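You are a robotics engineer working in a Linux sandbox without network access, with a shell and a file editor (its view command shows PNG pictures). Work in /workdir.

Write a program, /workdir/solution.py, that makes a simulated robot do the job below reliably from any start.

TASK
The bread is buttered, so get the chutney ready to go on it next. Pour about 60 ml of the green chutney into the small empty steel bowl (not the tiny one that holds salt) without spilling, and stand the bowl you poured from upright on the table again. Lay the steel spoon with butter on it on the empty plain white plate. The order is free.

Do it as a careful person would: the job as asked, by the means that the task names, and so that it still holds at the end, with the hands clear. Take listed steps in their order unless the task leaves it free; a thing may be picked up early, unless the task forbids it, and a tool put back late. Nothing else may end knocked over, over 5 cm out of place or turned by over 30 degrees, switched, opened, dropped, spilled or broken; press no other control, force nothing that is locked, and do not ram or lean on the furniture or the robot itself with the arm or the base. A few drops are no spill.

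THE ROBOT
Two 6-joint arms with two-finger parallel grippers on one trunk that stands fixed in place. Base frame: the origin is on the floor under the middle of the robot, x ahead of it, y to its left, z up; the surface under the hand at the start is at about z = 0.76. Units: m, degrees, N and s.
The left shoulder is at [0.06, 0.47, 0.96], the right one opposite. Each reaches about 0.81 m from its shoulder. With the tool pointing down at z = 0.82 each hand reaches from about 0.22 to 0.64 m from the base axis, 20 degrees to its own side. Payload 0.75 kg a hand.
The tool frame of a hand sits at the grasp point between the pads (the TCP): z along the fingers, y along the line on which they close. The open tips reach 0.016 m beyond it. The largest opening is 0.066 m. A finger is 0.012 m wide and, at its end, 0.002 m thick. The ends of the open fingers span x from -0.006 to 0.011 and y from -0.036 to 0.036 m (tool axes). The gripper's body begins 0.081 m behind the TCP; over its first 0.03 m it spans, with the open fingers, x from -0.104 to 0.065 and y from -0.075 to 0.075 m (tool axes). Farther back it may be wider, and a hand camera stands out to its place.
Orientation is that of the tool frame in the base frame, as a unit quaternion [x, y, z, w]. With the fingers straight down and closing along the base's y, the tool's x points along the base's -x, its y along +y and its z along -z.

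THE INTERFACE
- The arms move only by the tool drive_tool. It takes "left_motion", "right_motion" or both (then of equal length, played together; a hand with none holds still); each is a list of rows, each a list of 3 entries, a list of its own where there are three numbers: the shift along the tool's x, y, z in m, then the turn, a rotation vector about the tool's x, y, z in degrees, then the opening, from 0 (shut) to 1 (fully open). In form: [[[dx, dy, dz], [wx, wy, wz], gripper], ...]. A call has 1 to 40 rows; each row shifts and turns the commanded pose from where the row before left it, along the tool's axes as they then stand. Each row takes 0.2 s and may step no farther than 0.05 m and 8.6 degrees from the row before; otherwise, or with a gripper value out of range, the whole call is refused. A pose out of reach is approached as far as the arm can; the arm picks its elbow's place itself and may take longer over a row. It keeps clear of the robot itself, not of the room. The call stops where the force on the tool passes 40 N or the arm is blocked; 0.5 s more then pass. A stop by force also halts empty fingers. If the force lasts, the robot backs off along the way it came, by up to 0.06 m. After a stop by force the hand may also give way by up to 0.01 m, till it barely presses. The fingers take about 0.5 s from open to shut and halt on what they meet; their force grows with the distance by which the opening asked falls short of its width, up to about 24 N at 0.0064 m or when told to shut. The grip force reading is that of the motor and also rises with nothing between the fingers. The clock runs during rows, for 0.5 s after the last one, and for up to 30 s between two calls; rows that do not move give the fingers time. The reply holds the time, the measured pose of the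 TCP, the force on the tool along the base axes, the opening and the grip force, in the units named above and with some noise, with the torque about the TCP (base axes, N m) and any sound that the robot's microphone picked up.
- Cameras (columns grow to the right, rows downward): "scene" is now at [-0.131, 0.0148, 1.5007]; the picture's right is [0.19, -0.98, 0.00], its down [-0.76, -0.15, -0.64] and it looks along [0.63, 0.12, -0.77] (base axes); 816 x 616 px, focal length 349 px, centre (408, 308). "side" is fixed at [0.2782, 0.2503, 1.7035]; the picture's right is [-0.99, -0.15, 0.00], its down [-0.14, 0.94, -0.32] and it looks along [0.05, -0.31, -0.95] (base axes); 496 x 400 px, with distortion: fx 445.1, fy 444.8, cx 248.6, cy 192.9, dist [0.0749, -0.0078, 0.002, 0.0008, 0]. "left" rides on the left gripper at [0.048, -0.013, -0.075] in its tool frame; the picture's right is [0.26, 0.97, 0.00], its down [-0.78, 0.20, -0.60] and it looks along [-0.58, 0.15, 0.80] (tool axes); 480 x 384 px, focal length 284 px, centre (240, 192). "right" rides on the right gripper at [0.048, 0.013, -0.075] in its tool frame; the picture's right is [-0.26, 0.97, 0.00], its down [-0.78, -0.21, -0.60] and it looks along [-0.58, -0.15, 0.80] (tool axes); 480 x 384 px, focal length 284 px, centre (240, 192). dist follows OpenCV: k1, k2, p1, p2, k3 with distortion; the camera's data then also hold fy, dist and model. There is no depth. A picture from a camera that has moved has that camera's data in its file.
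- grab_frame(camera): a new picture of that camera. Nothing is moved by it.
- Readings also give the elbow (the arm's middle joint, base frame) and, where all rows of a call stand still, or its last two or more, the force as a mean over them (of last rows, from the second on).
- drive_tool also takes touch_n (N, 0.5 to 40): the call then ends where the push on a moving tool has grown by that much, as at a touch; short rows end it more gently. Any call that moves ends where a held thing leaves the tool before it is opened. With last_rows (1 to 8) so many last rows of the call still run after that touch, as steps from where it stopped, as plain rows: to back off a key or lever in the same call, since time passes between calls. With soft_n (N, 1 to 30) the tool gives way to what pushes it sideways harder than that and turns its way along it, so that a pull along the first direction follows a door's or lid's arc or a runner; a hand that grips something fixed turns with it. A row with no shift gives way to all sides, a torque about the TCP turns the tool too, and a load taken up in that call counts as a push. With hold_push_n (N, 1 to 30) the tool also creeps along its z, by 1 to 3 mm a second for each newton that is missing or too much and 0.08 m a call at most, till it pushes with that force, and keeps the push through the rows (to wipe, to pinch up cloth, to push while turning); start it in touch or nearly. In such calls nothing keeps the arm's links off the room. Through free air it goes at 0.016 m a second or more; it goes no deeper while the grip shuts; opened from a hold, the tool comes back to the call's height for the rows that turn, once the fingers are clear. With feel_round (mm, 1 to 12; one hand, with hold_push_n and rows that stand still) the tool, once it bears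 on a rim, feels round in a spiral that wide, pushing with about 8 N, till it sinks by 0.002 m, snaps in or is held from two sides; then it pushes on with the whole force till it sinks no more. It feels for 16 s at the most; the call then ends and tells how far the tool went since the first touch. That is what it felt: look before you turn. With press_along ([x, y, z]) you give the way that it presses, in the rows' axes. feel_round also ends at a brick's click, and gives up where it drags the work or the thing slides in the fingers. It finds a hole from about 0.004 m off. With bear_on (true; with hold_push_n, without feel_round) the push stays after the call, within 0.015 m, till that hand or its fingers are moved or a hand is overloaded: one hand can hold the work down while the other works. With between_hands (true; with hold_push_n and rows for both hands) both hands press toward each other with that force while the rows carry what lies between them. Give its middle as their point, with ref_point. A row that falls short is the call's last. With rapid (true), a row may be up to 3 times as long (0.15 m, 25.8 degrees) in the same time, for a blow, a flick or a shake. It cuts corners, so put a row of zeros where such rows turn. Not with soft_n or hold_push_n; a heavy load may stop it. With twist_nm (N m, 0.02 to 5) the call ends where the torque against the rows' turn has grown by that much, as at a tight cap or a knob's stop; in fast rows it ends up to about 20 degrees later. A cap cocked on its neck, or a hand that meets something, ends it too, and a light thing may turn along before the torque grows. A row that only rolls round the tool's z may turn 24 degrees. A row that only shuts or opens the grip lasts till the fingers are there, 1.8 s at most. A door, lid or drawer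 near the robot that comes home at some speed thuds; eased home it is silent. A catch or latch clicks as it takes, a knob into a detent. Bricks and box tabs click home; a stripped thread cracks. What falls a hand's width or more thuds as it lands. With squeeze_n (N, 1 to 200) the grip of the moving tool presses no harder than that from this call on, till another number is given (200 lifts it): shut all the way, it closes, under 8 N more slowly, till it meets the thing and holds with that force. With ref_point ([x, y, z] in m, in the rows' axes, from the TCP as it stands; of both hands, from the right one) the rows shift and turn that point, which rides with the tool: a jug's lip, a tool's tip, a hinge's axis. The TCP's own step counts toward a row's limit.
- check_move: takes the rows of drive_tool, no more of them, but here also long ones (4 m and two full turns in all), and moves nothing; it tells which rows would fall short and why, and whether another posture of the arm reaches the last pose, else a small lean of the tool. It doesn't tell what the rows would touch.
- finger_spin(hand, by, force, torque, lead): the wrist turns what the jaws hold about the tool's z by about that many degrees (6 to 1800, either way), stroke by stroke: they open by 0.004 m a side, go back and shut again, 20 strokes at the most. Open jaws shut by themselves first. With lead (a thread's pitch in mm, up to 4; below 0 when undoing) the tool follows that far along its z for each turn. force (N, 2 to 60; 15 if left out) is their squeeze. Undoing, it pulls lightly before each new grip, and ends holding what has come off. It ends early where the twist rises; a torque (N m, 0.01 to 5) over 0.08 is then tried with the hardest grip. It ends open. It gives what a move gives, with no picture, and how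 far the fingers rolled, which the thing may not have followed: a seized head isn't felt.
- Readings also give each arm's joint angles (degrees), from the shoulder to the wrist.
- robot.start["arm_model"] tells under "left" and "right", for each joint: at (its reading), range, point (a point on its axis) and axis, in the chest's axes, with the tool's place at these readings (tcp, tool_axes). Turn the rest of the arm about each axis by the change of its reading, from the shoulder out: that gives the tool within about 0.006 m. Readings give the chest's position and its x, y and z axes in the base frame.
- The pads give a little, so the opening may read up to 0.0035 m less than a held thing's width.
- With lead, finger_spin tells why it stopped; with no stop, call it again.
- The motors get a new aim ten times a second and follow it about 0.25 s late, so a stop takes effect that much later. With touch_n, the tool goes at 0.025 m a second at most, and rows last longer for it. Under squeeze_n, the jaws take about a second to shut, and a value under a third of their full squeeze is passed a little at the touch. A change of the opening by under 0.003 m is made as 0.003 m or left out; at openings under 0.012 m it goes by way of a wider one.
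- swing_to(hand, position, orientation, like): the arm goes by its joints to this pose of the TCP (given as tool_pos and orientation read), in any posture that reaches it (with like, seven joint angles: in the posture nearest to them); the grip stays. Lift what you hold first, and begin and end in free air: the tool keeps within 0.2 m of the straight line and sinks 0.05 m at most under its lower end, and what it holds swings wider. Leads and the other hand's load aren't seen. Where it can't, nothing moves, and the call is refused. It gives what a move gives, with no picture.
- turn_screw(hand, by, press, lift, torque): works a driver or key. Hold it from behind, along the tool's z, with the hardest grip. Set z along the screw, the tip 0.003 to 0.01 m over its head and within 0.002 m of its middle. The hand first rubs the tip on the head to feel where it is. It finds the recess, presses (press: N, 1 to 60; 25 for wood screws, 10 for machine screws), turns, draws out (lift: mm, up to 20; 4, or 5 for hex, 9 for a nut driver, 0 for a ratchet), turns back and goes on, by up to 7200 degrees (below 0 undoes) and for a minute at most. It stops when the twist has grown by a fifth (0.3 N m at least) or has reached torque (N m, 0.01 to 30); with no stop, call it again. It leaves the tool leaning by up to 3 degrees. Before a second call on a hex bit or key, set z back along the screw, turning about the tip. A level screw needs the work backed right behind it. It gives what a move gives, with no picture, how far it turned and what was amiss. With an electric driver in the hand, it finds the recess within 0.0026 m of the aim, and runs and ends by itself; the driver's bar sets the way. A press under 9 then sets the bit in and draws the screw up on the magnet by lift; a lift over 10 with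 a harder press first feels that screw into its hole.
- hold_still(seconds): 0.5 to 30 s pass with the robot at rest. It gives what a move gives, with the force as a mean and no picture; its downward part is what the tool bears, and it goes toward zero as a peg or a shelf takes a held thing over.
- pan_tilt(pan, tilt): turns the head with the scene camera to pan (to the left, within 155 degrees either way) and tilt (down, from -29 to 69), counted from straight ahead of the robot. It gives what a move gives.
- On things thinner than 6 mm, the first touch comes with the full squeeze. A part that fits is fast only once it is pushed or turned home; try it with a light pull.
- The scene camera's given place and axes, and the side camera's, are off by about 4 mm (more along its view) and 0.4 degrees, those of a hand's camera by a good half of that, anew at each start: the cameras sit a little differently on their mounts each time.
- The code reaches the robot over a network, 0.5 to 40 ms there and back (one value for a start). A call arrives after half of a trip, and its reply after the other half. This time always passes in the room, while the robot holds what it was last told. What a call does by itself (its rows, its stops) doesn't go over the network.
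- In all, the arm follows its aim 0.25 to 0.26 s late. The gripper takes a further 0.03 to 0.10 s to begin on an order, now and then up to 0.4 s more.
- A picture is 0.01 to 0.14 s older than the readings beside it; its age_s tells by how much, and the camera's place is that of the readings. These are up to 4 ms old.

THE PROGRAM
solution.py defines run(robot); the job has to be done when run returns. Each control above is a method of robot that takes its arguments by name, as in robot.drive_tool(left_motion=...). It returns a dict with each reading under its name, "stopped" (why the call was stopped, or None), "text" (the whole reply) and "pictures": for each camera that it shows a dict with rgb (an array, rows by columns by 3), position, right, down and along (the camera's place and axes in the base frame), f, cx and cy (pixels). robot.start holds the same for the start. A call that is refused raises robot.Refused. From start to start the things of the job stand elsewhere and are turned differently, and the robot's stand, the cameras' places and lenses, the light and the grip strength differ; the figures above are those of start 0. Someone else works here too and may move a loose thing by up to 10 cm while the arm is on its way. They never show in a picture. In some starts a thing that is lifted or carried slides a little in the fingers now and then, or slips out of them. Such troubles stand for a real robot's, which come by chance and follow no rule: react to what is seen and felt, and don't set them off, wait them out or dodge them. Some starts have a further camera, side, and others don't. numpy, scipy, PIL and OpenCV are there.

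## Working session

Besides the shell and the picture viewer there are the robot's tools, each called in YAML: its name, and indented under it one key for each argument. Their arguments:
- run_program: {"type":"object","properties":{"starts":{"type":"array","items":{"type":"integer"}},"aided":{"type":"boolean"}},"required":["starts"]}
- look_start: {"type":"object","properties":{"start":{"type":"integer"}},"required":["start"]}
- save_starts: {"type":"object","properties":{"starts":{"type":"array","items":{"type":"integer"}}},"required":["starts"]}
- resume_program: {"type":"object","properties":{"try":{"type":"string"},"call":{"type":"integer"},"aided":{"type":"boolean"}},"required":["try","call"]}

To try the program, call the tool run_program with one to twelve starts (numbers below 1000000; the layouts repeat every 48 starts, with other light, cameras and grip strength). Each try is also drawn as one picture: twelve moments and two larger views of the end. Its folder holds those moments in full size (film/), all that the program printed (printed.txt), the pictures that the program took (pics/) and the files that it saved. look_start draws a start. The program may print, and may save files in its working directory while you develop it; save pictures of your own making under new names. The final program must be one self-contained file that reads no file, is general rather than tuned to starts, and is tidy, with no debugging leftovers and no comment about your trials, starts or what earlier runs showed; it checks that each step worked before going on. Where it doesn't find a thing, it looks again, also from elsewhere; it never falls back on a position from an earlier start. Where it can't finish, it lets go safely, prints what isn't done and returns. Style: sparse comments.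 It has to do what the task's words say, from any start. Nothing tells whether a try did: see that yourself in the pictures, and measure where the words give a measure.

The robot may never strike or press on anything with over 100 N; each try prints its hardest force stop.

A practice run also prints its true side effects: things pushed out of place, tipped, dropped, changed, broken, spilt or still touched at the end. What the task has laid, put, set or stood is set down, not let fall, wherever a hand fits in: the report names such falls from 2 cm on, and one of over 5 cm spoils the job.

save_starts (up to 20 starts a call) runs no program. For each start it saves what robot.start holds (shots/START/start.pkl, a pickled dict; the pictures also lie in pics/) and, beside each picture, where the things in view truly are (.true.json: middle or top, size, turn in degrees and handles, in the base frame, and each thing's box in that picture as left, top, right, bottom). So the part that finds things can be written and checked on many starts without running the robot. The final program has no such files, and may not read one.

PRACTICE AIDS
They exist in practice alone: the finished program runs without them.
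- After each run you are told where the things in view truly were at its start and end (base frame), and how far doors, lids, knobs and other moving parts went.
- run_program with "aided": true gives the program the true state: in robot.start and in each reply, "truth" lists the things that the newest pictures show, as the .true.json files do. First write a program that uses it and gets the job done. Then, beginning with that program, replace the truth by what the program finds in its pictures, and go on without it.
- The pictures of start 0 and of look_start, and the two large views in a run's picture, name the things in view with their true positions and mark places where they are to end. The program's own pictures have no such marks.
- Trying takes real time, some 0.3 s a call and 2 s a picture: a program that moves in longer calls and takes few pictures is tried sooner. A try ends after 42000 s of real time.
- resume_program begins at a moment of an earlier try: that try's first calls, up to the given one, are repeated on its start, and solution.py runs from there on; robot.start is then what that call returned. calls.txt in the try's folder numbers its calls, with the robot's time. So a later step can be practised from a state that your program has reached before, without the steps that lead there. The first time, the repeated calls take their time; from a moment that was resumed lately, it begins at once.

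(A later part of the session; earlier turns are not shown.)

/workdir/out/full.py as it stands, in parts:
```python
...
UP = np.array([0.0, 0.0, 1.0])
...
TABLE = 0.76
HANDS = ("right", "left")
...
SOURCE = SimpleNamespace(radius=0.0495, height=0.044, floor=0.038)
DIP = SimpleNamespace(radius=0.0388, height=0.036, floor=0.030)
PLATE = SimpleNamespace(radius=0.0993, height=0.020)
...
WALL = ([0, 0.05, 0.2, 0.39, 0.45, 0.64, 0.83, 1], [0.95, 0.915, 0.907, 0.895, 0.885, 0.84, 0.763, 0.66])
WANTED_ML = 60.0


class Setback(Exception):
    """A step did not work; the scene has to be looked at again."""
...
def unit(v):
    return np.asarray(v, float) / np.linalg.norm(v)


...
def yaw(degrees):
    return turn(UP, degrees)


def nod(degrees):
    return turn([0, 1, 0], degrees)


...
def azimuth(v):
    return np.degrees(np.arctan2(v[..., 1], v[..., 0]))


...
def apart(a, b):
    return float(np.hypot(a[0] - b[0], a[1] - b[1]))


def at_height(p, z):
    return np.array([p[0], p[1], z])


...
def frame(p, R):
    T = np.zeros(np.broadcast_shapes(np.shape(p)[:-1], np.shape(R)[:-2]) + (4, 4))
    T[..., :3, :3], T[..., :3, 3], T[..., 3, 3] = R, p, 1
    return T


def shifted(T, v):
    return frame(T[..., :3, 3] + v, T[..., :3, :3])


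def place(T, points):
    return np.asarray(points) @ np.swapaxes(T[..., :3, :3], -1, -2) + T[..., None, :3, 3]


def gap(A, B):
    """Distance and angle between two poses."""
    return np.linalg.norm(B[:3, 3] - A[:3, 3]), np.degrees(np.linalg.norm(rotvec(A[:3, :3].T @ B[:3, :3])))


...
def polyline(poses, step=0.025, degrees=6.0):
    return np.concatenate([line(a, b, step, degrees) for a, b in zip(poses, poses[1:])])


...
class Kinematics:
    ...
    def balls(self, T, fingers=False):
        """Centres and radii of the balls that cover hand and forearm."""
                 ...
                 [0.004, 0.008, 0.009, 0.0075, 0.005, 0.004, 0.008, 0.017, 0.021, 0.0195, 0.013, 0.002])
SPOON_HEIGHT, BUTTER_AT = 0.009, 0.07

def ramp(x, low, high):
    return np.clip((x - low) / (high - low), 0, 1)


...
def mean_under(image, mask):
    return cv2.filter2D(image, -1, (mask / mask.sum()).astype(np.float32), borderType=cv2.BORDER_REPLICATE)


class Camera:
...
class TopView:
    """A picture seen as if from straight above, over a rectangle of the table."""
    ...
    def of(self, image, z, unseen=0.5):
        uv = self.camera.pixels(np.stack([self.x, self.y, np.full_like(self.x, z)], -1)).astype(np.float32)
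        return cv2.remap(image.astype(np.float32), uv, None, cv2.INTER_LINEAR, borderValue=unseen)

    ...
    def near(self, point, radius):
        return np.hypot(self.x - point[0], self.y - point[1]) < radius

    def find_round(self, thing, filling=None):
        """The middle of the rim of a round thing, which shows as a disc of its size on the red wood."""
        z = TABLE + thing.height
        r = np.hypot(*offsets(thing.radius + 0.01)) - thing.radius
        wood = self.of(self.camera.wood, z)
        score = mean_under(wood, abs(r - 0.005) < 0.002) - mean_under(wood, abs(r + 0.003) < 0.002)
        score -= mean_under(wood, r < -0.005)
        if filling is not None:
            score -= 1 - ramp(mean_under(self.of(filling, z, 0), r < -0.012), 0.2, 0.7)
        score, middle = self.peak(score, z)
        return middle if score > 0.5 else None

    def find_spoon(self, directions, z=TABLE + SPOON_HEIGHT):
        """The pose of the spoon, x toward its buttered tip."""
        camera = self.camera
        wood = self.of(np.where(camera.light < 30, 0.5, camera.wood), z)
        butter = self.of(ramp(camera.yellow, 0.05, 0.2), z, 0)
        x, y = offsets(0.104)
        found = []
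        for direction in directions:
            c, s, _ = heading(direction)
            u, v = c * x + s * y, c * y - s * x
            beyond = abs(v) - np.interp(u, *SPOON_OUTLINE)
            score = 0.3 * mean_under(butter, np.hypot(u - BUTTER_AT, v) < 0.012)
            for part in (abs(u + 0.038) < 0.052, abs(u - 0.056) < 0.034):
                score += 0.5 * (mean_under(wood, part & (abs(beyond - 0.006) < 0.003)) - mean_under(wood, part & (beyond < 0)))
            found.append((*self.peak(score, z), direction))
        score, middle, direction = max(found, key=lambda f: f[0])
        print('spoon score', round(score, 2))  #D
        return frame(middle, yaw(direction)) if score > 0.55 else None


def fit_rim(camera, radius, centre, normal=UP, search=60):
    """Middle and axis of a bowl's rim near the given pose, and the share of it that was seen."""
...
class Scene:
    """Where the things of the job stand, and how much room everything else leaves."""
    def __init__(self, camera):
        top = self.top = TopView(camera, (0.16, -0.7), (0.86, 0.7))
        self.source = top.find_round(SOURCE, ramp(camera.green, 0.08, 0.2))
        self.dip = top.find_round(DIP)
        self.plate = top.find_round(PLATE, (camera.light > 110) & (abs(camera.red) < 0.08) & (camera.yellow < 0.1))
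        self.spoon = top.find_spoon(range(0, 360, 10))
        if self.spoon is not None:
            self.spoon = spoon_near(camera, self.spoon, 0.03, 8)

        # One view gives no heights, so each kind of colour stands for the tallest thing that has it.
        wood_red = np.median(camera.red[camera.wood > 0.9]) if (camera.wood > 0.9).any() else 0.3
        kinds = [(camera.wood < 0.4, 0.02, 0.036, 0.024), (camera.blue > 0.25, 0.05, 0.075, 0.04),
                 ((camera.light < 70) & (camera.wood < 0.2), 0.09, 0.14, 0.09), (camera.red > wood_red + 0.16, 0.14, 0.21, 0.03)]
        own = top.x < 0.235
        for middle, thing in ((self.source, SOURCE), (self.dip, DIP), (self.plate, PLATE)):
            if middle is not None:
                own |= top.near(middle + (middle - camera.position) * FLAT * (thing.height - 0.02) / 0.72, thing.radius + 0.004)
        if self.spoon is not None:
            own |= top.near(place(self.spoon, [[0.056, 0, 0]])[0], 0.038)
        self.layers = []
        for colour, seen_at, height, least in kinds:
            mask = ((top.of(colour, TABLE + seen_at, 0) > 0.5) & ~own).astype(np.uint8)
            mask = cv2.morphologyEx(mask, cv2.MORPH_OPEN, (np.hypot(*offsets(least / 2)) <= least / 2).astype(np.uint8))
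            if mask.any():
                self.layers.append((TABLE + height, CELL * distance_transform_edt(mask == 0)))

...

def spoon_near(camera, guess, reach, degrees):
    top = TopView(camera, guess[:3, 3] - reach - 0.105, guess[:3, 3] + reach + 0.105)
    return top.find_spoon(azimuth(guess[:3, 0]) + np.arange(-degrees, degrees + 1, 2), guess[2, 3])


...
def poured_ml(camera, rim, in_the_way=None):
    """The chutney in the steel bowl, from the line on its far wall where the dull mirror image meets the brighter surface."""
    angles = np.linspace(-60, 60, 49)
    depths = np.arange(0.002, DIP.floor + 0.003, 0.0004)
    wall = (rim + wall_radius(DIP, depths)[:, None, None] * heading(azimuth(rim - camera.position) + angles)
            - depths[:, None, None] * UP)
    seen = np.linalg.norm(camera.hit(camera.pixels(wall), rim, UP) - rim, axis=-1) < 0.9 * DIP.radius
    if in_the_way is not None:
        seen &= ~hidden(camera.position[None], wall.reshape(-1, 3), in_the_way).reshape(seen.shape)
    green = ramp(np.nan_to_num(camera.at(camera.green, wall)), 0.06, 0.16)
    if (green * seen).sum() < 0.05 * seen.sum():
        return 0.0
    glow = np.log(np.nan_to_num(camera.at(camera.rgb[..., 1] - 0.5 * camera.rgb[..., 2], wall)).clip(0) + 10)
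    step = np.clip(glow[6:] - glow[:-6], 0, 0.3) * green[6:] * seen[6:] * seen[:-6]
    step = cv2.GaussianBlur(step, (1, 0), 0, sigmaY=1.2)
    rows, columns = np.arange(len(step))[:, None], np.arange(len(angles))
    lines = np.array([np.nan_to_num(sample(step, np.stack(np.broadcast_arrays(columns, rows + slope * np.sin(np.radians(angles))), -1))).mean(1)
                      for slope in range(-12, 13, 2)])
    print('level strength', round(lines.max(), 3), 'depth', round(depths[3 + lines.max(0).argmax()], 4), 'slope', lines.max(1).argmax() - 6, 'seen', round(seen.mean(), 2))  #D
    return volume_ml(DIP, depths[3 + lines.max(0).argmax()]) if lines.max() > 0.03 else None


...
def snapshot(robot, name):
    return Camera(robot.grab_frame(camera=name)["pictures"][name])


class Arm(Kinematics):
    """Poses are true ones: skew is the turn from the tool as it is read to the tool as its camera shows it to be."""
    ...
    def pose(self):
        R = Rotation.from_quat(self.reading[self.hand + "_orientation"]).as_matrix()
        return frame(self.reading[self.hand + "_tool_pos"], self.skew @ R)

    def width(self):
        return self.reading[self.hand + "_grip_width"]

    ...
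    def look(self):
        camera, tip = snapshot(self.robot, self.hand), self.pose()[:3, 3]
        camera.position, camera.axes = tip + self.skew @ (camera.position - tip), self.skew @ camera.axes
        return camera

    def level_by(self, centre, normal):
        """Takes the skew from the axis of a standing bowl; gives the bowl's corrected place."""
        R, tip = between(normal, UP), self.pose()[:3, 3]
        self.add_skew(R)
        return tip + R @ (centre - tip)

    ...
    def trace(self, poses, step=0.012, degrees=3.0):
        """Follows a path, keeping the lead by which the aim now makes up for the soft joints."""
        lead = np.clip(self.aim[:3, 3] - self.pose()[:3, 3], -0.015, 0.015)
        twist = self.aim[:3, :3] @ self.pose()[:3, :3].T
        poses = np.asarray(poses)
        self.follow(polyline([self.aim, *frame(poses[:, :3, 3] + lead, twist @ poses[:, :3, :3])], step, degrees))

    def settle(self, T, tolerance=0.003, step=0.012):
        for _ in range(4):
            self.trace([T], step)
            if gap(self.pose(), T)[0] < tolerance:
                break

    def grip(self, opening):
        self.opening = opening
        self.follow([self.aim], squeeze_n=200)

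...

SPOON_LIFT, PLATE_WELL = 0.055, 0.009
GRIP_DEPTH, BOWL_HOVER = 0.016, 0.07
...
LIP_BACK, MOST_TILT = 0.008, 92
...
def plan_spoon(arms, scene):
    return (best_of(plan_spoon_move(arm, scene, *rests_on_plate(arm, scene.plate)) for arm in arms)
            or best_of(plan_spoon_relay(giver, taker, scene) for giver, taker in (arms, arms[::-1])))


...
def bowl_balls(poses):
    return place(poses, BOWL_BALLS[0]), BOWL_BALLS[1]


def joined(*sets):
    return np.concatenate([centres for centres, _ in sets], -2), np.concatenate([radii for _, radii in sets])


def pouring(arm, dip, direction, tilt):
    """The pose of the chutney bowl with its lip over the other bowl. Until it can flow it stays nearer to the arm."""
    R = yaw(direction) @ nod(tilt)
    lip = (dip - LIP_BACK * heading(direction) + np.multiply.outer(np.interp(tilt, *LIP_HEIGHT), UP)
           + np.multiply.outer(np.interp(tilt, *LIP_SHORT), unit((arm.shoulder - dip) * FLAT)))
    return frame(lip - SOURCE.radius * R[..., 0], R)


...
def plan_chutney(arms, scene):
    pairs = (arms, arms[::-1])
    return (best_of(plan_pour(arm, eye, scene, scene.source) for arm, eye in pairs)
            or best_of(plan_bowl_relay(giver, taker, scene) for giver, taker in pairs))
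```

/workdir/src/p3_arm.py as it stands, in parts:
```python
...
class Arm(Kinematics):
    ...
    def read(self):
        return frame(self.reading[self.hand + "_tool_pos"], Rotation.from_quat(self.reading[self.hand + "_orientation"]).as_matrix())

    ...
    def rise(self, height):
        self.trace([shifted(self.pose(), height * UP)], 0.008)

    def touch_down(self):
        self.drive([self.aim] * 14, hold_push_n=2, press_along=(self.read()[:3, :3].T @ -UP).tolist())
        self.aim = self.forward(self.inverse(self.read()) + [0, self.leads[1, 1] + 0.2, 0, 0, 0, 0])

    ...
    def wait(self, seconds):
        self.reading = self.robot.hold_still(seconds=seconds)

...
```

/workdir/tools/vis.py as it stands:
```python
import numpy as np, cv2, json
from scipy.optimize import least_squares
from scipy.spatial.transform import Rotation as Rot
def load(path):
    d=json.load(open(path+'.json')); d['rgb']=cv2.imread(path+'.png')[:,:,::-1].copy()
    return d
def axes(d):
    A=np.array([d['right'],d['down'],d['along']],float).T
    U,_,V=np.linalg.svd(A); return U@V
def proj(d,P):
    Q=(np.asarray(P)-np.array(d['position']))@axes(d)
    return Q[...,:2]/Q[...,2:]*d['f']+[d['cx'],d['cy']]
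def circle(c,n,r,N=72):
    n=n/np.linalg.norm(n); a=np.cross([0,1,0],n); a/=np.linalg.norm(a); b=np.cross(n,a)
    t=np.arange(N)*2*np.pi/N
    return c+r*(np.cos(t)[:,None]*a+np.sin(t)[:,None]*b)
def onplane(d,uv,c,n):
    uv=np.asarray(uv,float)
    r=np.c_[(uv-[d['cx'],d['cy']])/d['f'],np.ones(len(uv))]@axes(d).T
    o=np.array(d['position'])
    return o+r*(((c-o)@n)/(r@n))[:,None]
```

View /workdir/out/a.png

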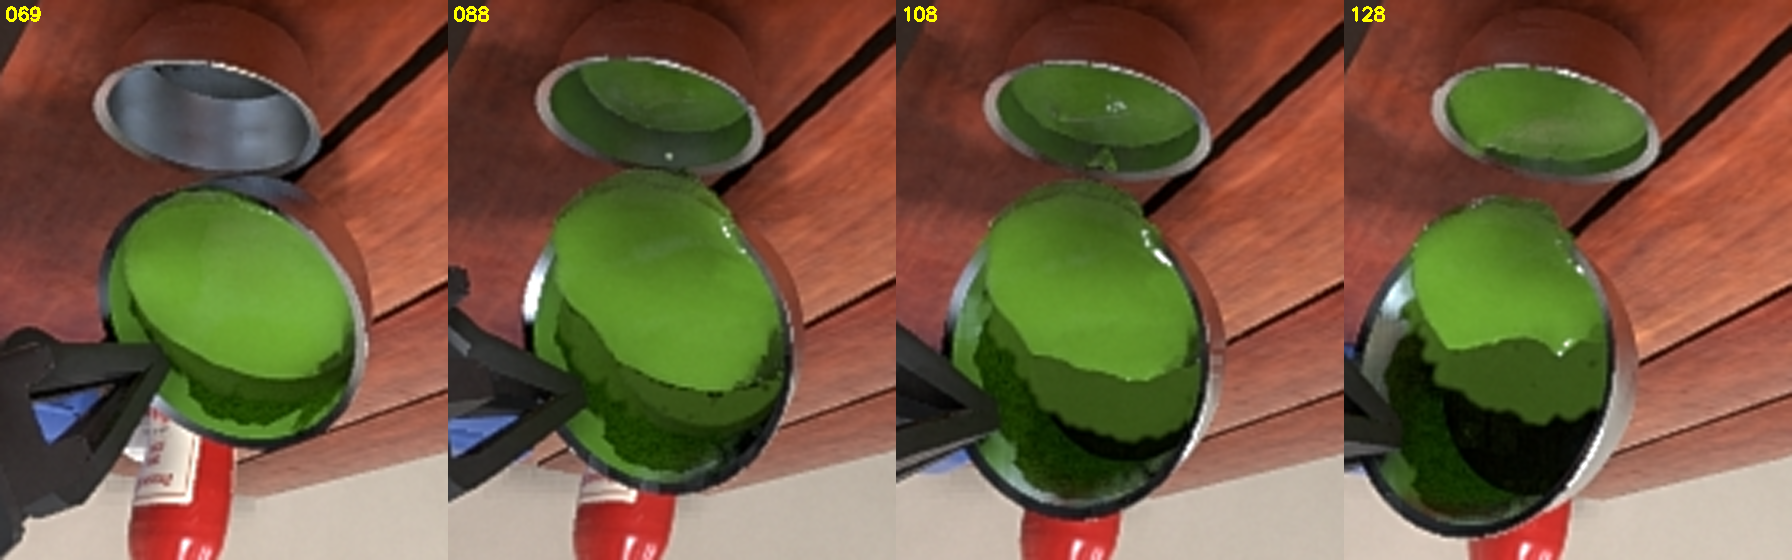

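```bash
cd /workdir && python - <<'E'
import re
p='src/p2_sight.py'; s=open(p).read()
s=s.replace('''    def find_spoon(self, directions, z=TABLE + SPOON_HEIGHT):
        """The pose of the spoon, x toward its buttered tip."""
        camera = self.camera
        wood = self.of(np.where(camera.light < 30, 0.5, camera.wood), z)
''','''    def find_plate(self, least=0.5):
        return self.find_round(PLATE, (self.camera.light > 110) & (abs(self.camera.red) < 0.08) & (self.camera.yellow < 0.1), least)

    def find_spoon(self, directions, plate, z=TABLE + SPOON_HEIGHT, least=0.55):
        """The pose of the spoon on the wood or on the plate, x toward its buttered tip."""
        camera = self.camera
        ground = self.of(np.where(camera.light < 30, 0.5, camera.wood), z)
        if plate is not None and (dish := self.near(plate, PLATE.radius + 0.004)).any():
            light = self.of(camera.light, z)
            white = ramp(light / np.median(light[dish]), 0.65, 0.9) * (1 - self.of(ramp(camera.yellow, 0.05, 0.15), z))
            ground = np.maximum(ground, white * dish).astype(np.float32)
''')
s=s.replace('mean_under(wood, part & (abs(beyond - 0.006) < 0.003)) - mean_under(wood, part & (beyond < 0))','mean_under(ground, part & (abs(beyond - 0.006) < 0.003)) - mean_under(ground, part & (beyond < 0))')
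s=s.replace('if score > 0.55 else None','if score > least else None')
s=s.replace('def find_round(self, thing, filling=None):','def find_round(self, thing, filling=None, least=0.5):').replace('return middle if score > 0.5 else None',"if VERBOSE: print('round', thing.radius, round(score, 2), middle)  #D\n        return middle if score > least else None")
s=s.replace('''        self.plate = top.find_round(PLATE, (camera.light > 110) & (abs(camera.red) < 0.08) & (camera.yellow < 0.1))
        self.spoon = top.find_spoon(range(0, 360, 10))
        if self.spoon is not None:
            self.spoon = spoon_near(camera, self.spoon, 0.03, 8)
''','''        self.plate = top.find_plate()
        self.spoon = top.find_spoon(range(0, 360, 10), self.plate)
        if self.spoon is not None:
            z = TABLE + SPOON_HEIGHT + PLATE_WELL * (self.plate is not None and apart(self.spoon[:3, 3], self.plate) < PLATE.radius)
            self.spoon = spoon_near(camera, frame(at_height(self.spoon[:3, 3], z), self.spoon[:3, :3]), self.plate, 8, 0.5)
''')
s=s.replace('''def spoon_near(camera, guess, reach, degrees):
    top = TopView(camera, guess[:3, 3] - reach - 0.105, guess[:3, 3] + reach + 0.105)
    return top.find_spoon(azimuth(guess[:3, 0]) + np.arange(-degrees, degrees + 1, 2), guess[2, 3])
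''','''def spoon_near(camera, guess, plate, degrees, least):
    top = TopView(camera, guess[:3, 3] - 0.135, guess[:3, 3] + 0.135)
    return top.find_spoon(azimuth(guess[:3, 0]) + np.arange(-degrees, degrees + 1, 2), plate, guess[2, 3], least)
''')
s=s.replace('SPOON_HEIGHT, BUTTER_AT = 0.009, 0.07','SPOON_HEIGHT, BUTTER_AT, PLATE_WELL = 0.009, 0.07, 0.009')
s=s.replace("print('spoon score', round(score, 2))  #D","if VERBOSE: print('spoon score', round(score, 2), middle, direction)  #D")
s=s.replace("    print('level strength'","    if VERBOSE: print('level strength'")
open(p,'w').write(s)
p='src/p4_plan.py'; s=open(p).read()
s=s.replace('SPOON_LIFT, PLATE_WELL = 0.055, 0.009','SPOON_LIFT = 0.055')
open(p,'w').write(s)
p='src/p1_base.py'; s=open(p).read()
s=s.replace('WANTED_ML = 60.0\n','WANTED_ML = 60.0\nVERBOSE, TRUTH = True, {}  #D\nnp.set_printoptions(precision=4, suppress=True, linewidth=200)  #D\n')
open(p,'w').write(s)
E
cat > src/p5_job.py <<'E'
# ---------------------------------------------------------------- the job

HEAD_VIEWS = ((0, 52), (20, 56), (-20, 56), (0, 42))
SPOON_WIDTHS, RIM_WIDTHS = (0.003, 0.022), (0.0018, 0.011)
# Some chutney still runs while the bowl is being righted.
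ENOUGH_ML = WANTED_ML - 5
TRIES = 6


def true(name, seen=None):  #D
    t = TRUTH.get(name)  #D
    if t: print('   true', name, t['centre'], 'tilt', t['tilt'], 'yaw', t['yaw'], '' if seen is None else np.round(1e3 * (seen - t['centre']), 1))  #D


def holds(arm, widths):
    return widths[0] < arm.width() < widths[1]


def check_hold(arm, widths, thing):
    if not holds(arm, widths):
        raise Setback(f"the {thing} is not in the {arm.hand} hand")


def set_down(arm, way, widths):
    """Takes what the hand holds along the way to its end, lowers it till it stands, and lets go."""
    for _ in range(3):
        if not holds(arm, widths):
            break
        try:
            nearest = np.argmin([np.dot(gap(arm.pose(), T), (1, 0.002)) for T in way])
            arm.trace(way[min(nearest + 1, len(way) - 1):])
            arm.settle(way[-1], 0.005)
            break
        except Setback as setback:
            print(setback)
    if holds(arm, widths):
        arm.touch_down()
    arm.grip(0.5)
    arm.rise(0.06)


def standing_bowl(arm, bowl, expected):
    """Where the hand's camera sees the bowl, which has to be about where it was."""
    for _ in range(2):
        centre, normal, share = fit_rim(arm.look(), bowl.radius, expected)
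        if VERBOSE: print('bowl', arm.hand, bowl.radius, centre, normal, round(share, 2), 'expected', expected)  #D
        if share > 0.35 and normal[2] > 0.98 and np.linalg.norm(centre - expected) < 0.04:
            return arm.level_by(centre, normal)
    raise Setback("a bowl is not where it was")


def lowest_point(centre, normal):
    return centre - SOURCE.radius * unit(UP - normal * normal[2])


class Job:
    def __init__(self, robot):
        self.robot, self.arms, self.scene = robot, [Arm(robot, hand) for hand in HANDS], None
        self.poured = 0.0

    def other(self, arm):
        return self.arms[arm is self.arms[0]]

    def travel(self, arm, T):
        arm.travel(T, self.scene, self.other(arm))

    def park(self, waist=0):
        for arm in sorted(self.arms, key=lambda arm: -arm.pose()[2, 3]):
            arm.park(self.scene, self.other(arm), waist)

    def survey(self, *wanted):
        for waist in (0, -40):
            self.park(waist)
            for pan, tilt in HEAD_VIEWS:
                self.robot.pan_tilt(pan=pan, tilt=tilt)
                scene = Scene(snapshot(self.robot, "scene"))
                if all(getattr(scene, name) is not None for name in wanted):
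                    self.scene = scene
                    return scene
        raise Setback("not found: " + ", ".join(name for name in wanted if getattr(scene, name) is None))

    def spoon_step(self):
        """True if the spoon is seen to lie on the plate; else it is moved."""
        scene = self.survey("spoon", "plate")
        true('steel butter spoon', scene.spoon[:3, 3]); true('side plate', scene.plate)  #D
        middle, bowl = place(scene.spoon, [[0, 0, 0], [0.056, 0, 0]])
        if apart(middle, scene.plate) < 0.055 and apart(bowl, scene.plate) < 0.085:
            return True
        plan = plan_spoon(self.arms, scene)
        if not plan:
            raise Setback("no hand reaches the spoon and the plate")
        print('spoon plan', plan.arm.hand, round(plan.score, 1), 'grasp', plan.grasp[:3, 3], plan.grasp[:3, 2], plan.grasp[:3, 0], 'rest', plan.rest[:3, 3], round(azimuth(plan.rest[:3, 0])))  #D
        arm = plan.arm
        self.take_spoon(arm, plan.grasp)
        taken, put = arm.pose(), plan.rest @ plan.grasp
        way = [shifted(put, SPOON_LIFT * UP), shifted(taken, SPOON_LIFT * UP), shifted(taken, 0.015 * UP)]
        try:
            check_hold(arm, SPOON_WIDTHS, "spoon")
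            arm.rise(SPOON_LIFT)
            check_hold(arm, SPOON_WIDTHS, "spoon")
            arm.trace(way[:1], 0.02, 5)
            check_hold(arm, SPOON_WIDTHS, "spoon")
            plate = TopView(snapshot(self.robot, "scene"), scene.plate - 0.22, scene.plate + 0.22).find_plate(0.1)
            true('steel butter spoon', plan.rest[:3, 3])  #D
            if plate is not None and apart(plate, scene.plate) > 0.02:
                raise Setback("the plate is not where it was")
            way = [way[0], shifted(put, 0.012 * UP)]
        finally:
            set_down(arm, polyline(way), SPOON_WIDTHS)
        return False

    def take_spoon(self, arm, grasp):
        spoon = self.scene.spoon
        arm.opening = 0.65
        self.travel(arm, shifted(spoon @ grasp, SPOON_LIFT * UP))
        for height in (0.03, 0.016):
            seen = spoon_near(arm.look(), spoon, self.scene.plate, 12, 0.28)
            if seen is None or apart(seen[:3, 3], spoon[:3, 3]) > 0.04:
                raise Setback("the spoon is not where it was")
            aside = (place(seen, [grasp[:3, 3]]) - place(spoon, [grasp[:3, 3]]))[0] @ spoon[:3, 1]
            if VERBOSE: print('aside', round(aside, 4), 'along', round((seen - spoon)[:3, 3] @ spoon[:3, 0], 4))  #D
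            spoon = shifted(spoon, aside * spoon[:3, 1])
            arm.settle(shifted(spoon @ grasp, height * UP), 0.004)
        arm.touch_down()
        arm.grip(0)

    def chutney_step(self):
        """True if the chutney has been poured and its bowl is seen to stand; else it is poured or brought within reach."""
        scene = self.survey("source", "dip")
        true('steel bowl of green chutney', scene.source); true('small steel dip bowl', scene.dip)  #D
        if self.poured >= ENOUGH_ML:
            return True
        plan = plan_chutney(self.arms, scene)
        if not plan:
            raise Setback("no hand can pour from where the bowls stand")
        arm, dip = plan.arm, None
        print('chutney plan', arm.hand, round(plan.score, 1), *(('dir', plan.direction, plan.parts) if plan.eye else ('relay', plan.path[-1, :3, 3])))  #D
        if plan.eye:
            self.travel(plan.eye, shifted(plan.lookout, 0.04 * UP))
            plan.eye.trace([plan.lookout])
            dip = standing_bowl(plan.eye, DIP, scene.dip)
        start = self.take_bowl(arm, plan.start, plan.grasp)
        fading = np.linspace(1, 0, len(plan.path))[:, None]
        trail = list(shifted(plan.path, fading * (start - plan.start)[:3, 3]) @ plan.grasp)
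        way = None
        try:
            check_hold(arm, RIM_WIDTHS, "chutney bowl")
            arm.trace(trail[:1], 0.006)
            check_hold(arm, RIM_WIDTHS, "chutney bowl")
            arm.trace(trail[1:])
            if plan.eye:
                self.pour(plan, dip, trail)
            else:
                way = trail
        finally:
            way = way or trail[::-1]
            set_down(arm, way + [frame(at_height(way[-1][:3, 3], (start @ plan.grasp)[2, 3] + 0.012), way[-1][:3, :3])], RIM_WIDTHS)
        if plan.eye:
            plan.eye.rise(0.04)
        return False

    def take_bowl(self, arm, start, grasp):
        arm.opening = 0.55
        self.travel(arm, shifted(start @ grasp, BOWL_HOVER * UP))
        for height in (0.035, 0):
            start = frame(standing_bowl(arm, SOURCE, start[:3, 3]), start[:3, :3])
            true('steel bowl of green chutney', start[:3, 3] - 0.022 * UP)  #D
            arm.settle(shifted(start @ grasp, height * UP), 0.0025, 0.008)
        arm.look()  #D
        arm.grip(0)
        arm.look(); true('steel bowl of green chutney', start[:3, 3] - 0.022 * UP)  #D
        return start

    def pour(self, plan, dip, trail):
        """Tilts step by step while the other hand's camera guides the lip and gauges the level. Rights the bowl in any case."""
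        arm, eye, grasp = plan.arm, plan.eye, plan.grasp
        tilt, step, offset = 0, 20, np.zeros(3)

        def poses(first, last, degrees):
            tilts = np.linspace(first, last, int(np.ceil(abs(last - first) / degrees)) + 1)[1:]
            return shifted(pouring(arm, dip, plan.direction, tilts), offset) @ grasp

        try:
            while self.poured < ENOUGH_ML and tilt < MOST_TILT:
                if step:
                    arm.trace(poses(tilt, tilt + step, 2 if tilt < 30 else 1))
                    tilt += step
                arm.wait(2.5 if tilt > 40 else 0.5)
                check_hold(arm, RIM_WIDTHS, "chutney bowl")
                camera, held = eye.look(), arm.pose() @ np.linalg.inv(grasp)
                centre, _, share = fit_rim(camera, DIP.radius, dip, search=8)
                print('dip', round(share, 2), np.round(1e3 * (centre - dip), 1), end=' ')  #D
                expected = held[:3, 3] - offset
                centre, normal, share = fit_rim(camera, SOURCE.radius, expected, held[:3, 2], 24)
                if share > 0.4 and np.linalg.norm(centre - expected) < 0.025 and normal @ held[:3, 2] > 0.94:
                    offset += 0.6 * (lowest_point(expected, held[:3, 2]) - lowest_point(centre, normal))
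                print('tilt', round(tilt, 1), 'held', round(share, 2), np.round(1e3 * (centre - expected), 1), round(np.degrees(np.arccos(normal[2])), 1), 'offset', np.round(offset * 1e3, 1))  #D
                if 'steel bowl of green chutney' in TRUTH:  #D
                    tt = TRUTH['steel bowl of green chutney']; tn = (yaw(plan.direction) @ nod(tt['tilt']))[:, 2]  #D
                    tl = lowest_point(tt['centre'] + 0.022 * tn, tn) - TRUTH['small steel dip bowl']['centre'] - 0.018 * UP  #D
                    print('   true tilt', tt['tilt'], 'lip', np.round(1e3 * tl @ yaw(plan.direction), 1), 'seen lip', np.round(1e3 * (lowest_point(centre, normal) - dip) @ yaw(plan.direction), 1), 'wanted', np.round(1e3 * (place(pouring(arm, dip, plan.direction, tilt), [[SOURCE.radius, 0, 0]])[0] - dip) @ yaw(plan.direction), 1))  #D
                LOG.append(dict(tilt=tilt, position=camera.position, axes=camera.axes, rgb=camera.rgb.astype(np.uint8), f=camera.focal, c=camera.centre, held=held, expected=expected, dip=dip, tool=arm.pose(), hand=arm.hand, direction=plan.direction, truth=dict(TRUTH)))  #D
                level = poured_ml(camera, dip, joined(arm.balls(arm.pose()), bowl_balls(frame(expected, held[:3, :3]))))
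                rising = level is not None and level > self.poured + 4
                self.poured = self.poured if level is None else level
                print('   ML', level)  #D
                if tilt < 40:
                    step = 10
                elif rising and self.poured > 30:
                    step = 0
                else:
                    step = float(np.clip((ENOUGH_ML - self.poured) / 8, 1, 3))
        finally:
            if holds(arm, RIM_WIDTHS) and tilt > 40:
                arm.trace(poses(tilt, 35, 2))
                arm.wait(6)
                tilt = 35
                print('after', poured_ml(eye.look(), dip))  #D
                pickle.dump(LOG, open('log.pkl', 'wb'))  #D
            if tilt:
                trail += list(poses(0, tilt, 3))


import pickle; LOG = []  #D


def run(robot):
    job = Job(robot)
    steps = {"the spoon is not on the plate": job.spoon_step, "the chutney is not poured": job.chutney_step}
    for undone, step in list(steps.items()):
        for _ in range(TRIES):
            try:
                if step():
                    del steps[undone]
                    break
            except Setback as setback:
                print(setback)
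    job.park()
    print("Not done: " + "; ".join(steps) if steps else f"Done: about {job.poured:.0f} ml poured.")
E
cat > tools/build.sh <<'E'
#!/bin/bash
# build.sh: solution.py with debug lines; build.sh final: without them
cd /workdir && python - "$@" <<'P'
import glob,sys,re
full='\n\n'.join(open(f).read().rstrip('\n')+'\n' for f in sorted(glob.glob('src/p[0-9]_*.py')))
open('/workdir/out/full.py','w').write(full)
clean=re.sub(r'\n{4,}','\n\n\n','\n'.join(l for l in full.split('\n') if not l.endswith('#D')))
open('/workdir/out/clean.py','w').write(clean)
open('/workdir/solution.py','w').write(clean if sys.argv[1:]==['final'] else full)
compile(clean,'clean','exec'); compile(full,'full','exec')
P
E
bash tools/build.sh && python -m pyflakes out/clean.py 2>&1 | head; python - <<'E'
import sys; sys.path[:0]=['/workdir/tools','/workdir/out']
from full import *
from vis import load
S=Scene(Camera(load('/workdir/runs/013_start4/pics/038_scene')))
for f in('013_start4/pics/028_scene','013_start1/pics/026_scene'):
    TopView(Camera(load('/workdir/runs/'+f)),S.plate-.22,S.plate+.22).find_plate(.1)
E
```

```text
python3.13: No module named pyflakes
round 0.0495 0.93 [ 0.416 -0.148  0.804]
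round 0.0388 0.9 [0.538 0.008 0.796]
round 0.0993 0.69 [0.358 0.262 0.78 ]
spoon score 0.86 [0.368 0.268 0.769] 240
spoon score 0.88 [0.361 0.263 0.778] -118.00000000000001
round 0.0993 0.46 [0.354 0.26  0.78 ]
round 0.0993 0.38 [0.352 0.212 0.78 ]
```

run_program:
  starts: [0]
  aided: true

```text
start 0: the program ran to its end; ended at 179 s after 102 calls; force stops 0; side effects: none; picture: runs/015_start0/film.png
truly, at the start (base frame, m): steel bowl of green chutney middle [0.489, -0.192, 0.782], turned -155.0 degrees; small steel dip bowl middle [0.553, 0.001, 0.778], turned -32.0 degrees; plank table top [0.47, -0.1, 0.76], turned -90.0 degrees; steel butter spoon middle [0.303, -0.231, 0.766], turned 77.0 degrees; side plate middle [0.36, 0.165, 0.77], turned -90.0 degrees; butter-smeared bread slice middle [0.312, -0.033, 0.786]; bread slice middle [0.298, -0.038, 0.773]; speckled side plate middle [0.296, -0.041, 0.769], turned -90.0 degrees; tomato slice middle [0.358, 0.343, 0.774], turned -15.0 degrees; tomato slice middle [0.364, 0.352, 0.767], turned -7.0 degrees; tomato slice middle [0.295, 0.36, 0.767], turned 33.0 degrees; block of soft butter middle [0.635, 0.261, 0.777]; steel plate of salad slices middle [0.34, 0.405, 0.769], turned -90.0 degrees; tomato slice middle [0.325, 0.413, 0.768], turned 171.0 degrees; steel butter dish middle [0.635, 0.26, 0.767], turned -90.0 degrees; cucumber slice middle [0.399, 0.428, 0.766], turned 156.0 degrees
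truly, at the end (base frame, m): steel bowl of green chutney middle [0.499, -0.179, 0.782], turned -165.0 degrees; small steel dip bowl middle [0.553, 0.001, 0.778], turned -32.0 degrees; plank table top [0.47, -0.1, 0.76], turned -90.0 degrees; steel butter spoon middle [0.346, 0.169, 0.779], turned 72.0 degrees; side plate middle [0.36, 0.165, 0.77], turned -90.0 degrees; cucumber slice middle [0.316, 0.466, 0.767], turned 151.0 degrees; cucumber slice middle [0.358, 0.454, 0.771], turned 170.0 degrees; tomato slice middle [0.325, 0.413, 0.768], turned 171.0 degrees; cucumber slice middle [0.364, 0.463, 0.766], turned -95.0 degrees; steel plate of salad slices middle [0.34, 0.405, 0.769], turned -90.0 degrees; tomato slice middle [0.295, 0.36, 0.767], turned 33.0 degrees; cucumber slice middle [0.399, 0.428, 0.766], turned 156.0 degrees; tomato slice middle [0.358, 0.343, 0.774], turned -15.0 degrees; boiled potato slice middle [0.366, 0.598, 0.768], turned 171.0 degrees; tomato slice middle [0.364, 0.352, 0.767], turned -7.0 degrees; lunch box lid middle [0.53, -0.523, 0.827], turned to -0.0 degrees (shut 0.0, open 105.0)
truly, parts that move: lunch box lid turns from 0 (shut) to 105 (open) degrees: -0 at the start, -0 to -0 on the way, -0 at the end; sandwich press lid turns from 0 (shut) to 100 (open) degrees: -0 at the start, -0 to -0 on the way, -0 at the end; tomato ketchup bottle flip lid turns from 0 (shut) to 150 (open) degrees: -0 at the start, -0 to -0 on the way, -0 at the end; dial turns from 0 (shut) to 355 (open) degrees: 0 at the start, 0 to 0 on the way, 0 at the end
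   t 129.0 right 3 miss [-0.1  2.1  1.8] q [  53.   53.   70. -110.   53.   95.] lead [ 0.1  0.1  1.2 -1.3  1.1  0.5] F 6 w 0.0038
dip 0.67 [ 0.5 -0.2  0.7] tilt 73.0 held 0.3 [-12.4  25.    9.8] 59.0 offset [0. 0. 0.]
   true tilt 66 lip [ 23.9 -19.8  31.7] seen lip [26.1 -8.6 38.4] wanted [-8.  -0.  22.5]
level strength 0.092 depth 0.0268 slope -2 seen 1.0
   ML 9.200935661381887
   t 133.2 right 3 miss [0.6 2.1 2.9] q [  54.   54.   71. -113.   55.   95.] lead [ 0.1  0.3  1.4 -0.9  1.4  0.4] F 6 w 0.0038
dip 0.67 [ 0.7 -0.2  0.5] tilt 76.0 held 0.29 [-12.5  25.1   9.2] 61.6 offset [0. 0. 0.]
   true tilt 69 lip [ 24.2 -19.7  29.7] seen lip [26.7 -9.7 36.8] wanted [-8. -0. 22.]
level strength 0.113 depth 0.0264 slope 5 seen 1.0
   ML 10.4114646864512
   t 137.5 right 3 miss [-0.8 -0.1 -2.4] q [  54.   55.   71. -115.   57.   96.] lead [ 0.1  0.4  0.9 -1.2  1.4  0.2] F 6 w 0.0038
dip 0.64 [ 0.8 -0.4  0.3] tilt 79.0 held 0.24 [-22.5  35.4  21.4] 66.1 offset [0. 0. 0.]
   true tilt 72 lip [ 24.3 -17.3  23.7] seen lip [39.2 -9.5 42.9] wanted [-8. -0. 22.]
level strength 0.032 depth 0.0032 slope -3 seen 0.99
   ML 95.0704273130924
   t 145.5 right 22 miss [-0.6 -1.5 -1.5] q [ 44.  47.  64. -53.  31.  60.] lead [-0.1 -2.7 -0.1 -1.2  0.1  0.6] F 10 w 0.0038
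level strength 0.201 depth 0.0032 slope 0 seen 1.0
after 95.0704273130924
   t 159.3 right 34 miss [-6.7  2.7 -6.1] q [ 20.  31. 104.  52.  29. -48.] lead [-0.2 -0.3  1.  -2.  -1.1  1.6] F 6 w 0.0038
   t 160.0 right 1 miss [ 0.8  3.  -2.8] q [ 20.  31. 103.  52.  28. -48.] lead [-0.3 -3.   0.5 -2.2 -1.4  1.3] F 10 w 0.0038
   t 166.4 right 8 miss [-5.1 -3.2  0.8] q [ 20.  24. 102.  44.  32. -39.] lead [ 0.1 -1.7 -0.7 -0.9  0.9  0.6] F 10 w 0.0329
   t 168.1 left 6 miss [-1.7 -0.4 -2.3] q [-24.  35.  82. -70.  60.  -5.] lead [-0.1 -1.7 -0.7  0.8 -0.1 -0.6] F 9 w 0.0659
   t 173.4 left 24 miss [-1.5  2.9  1.9] q [  1. -26. 112.  -1.  90.   2.] lead [-1.4 -0.3  0.   1.6  0.2 -1.4] F 12 w 0.0659
   t 177.9 right 20 miss [-7.2 -0.9 -4.5] q [ -0. -26. 114.  -0.  90.   1.] lead [-0.1  0.  -0.8 -0.8  1.2 -0.2] F 13 w 0.0657
round 0.0495 0.81 [ 0.494 -0.174  0.804]
round 0.0388 0.92 [0.548 0.004 0.796]
round 0.0993 0.67 [0.356 0.17  0.78 ]
spoon score 0.84 [0.35  0.172 0.769] 70
spoon score 0.87 [0.343 0.173 0.778] 72.0
   true steel bowl of green chutney [0.499, -0.179, 0.782] tilt 0 yaw -165.0 [-5.  5. 22.]
   true small steel dip bowl [0.553, 0.001, 0.778] tilt 0 yaw -32.0 [-5.  3. 18.]
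Done: about 95 ml poured.
```

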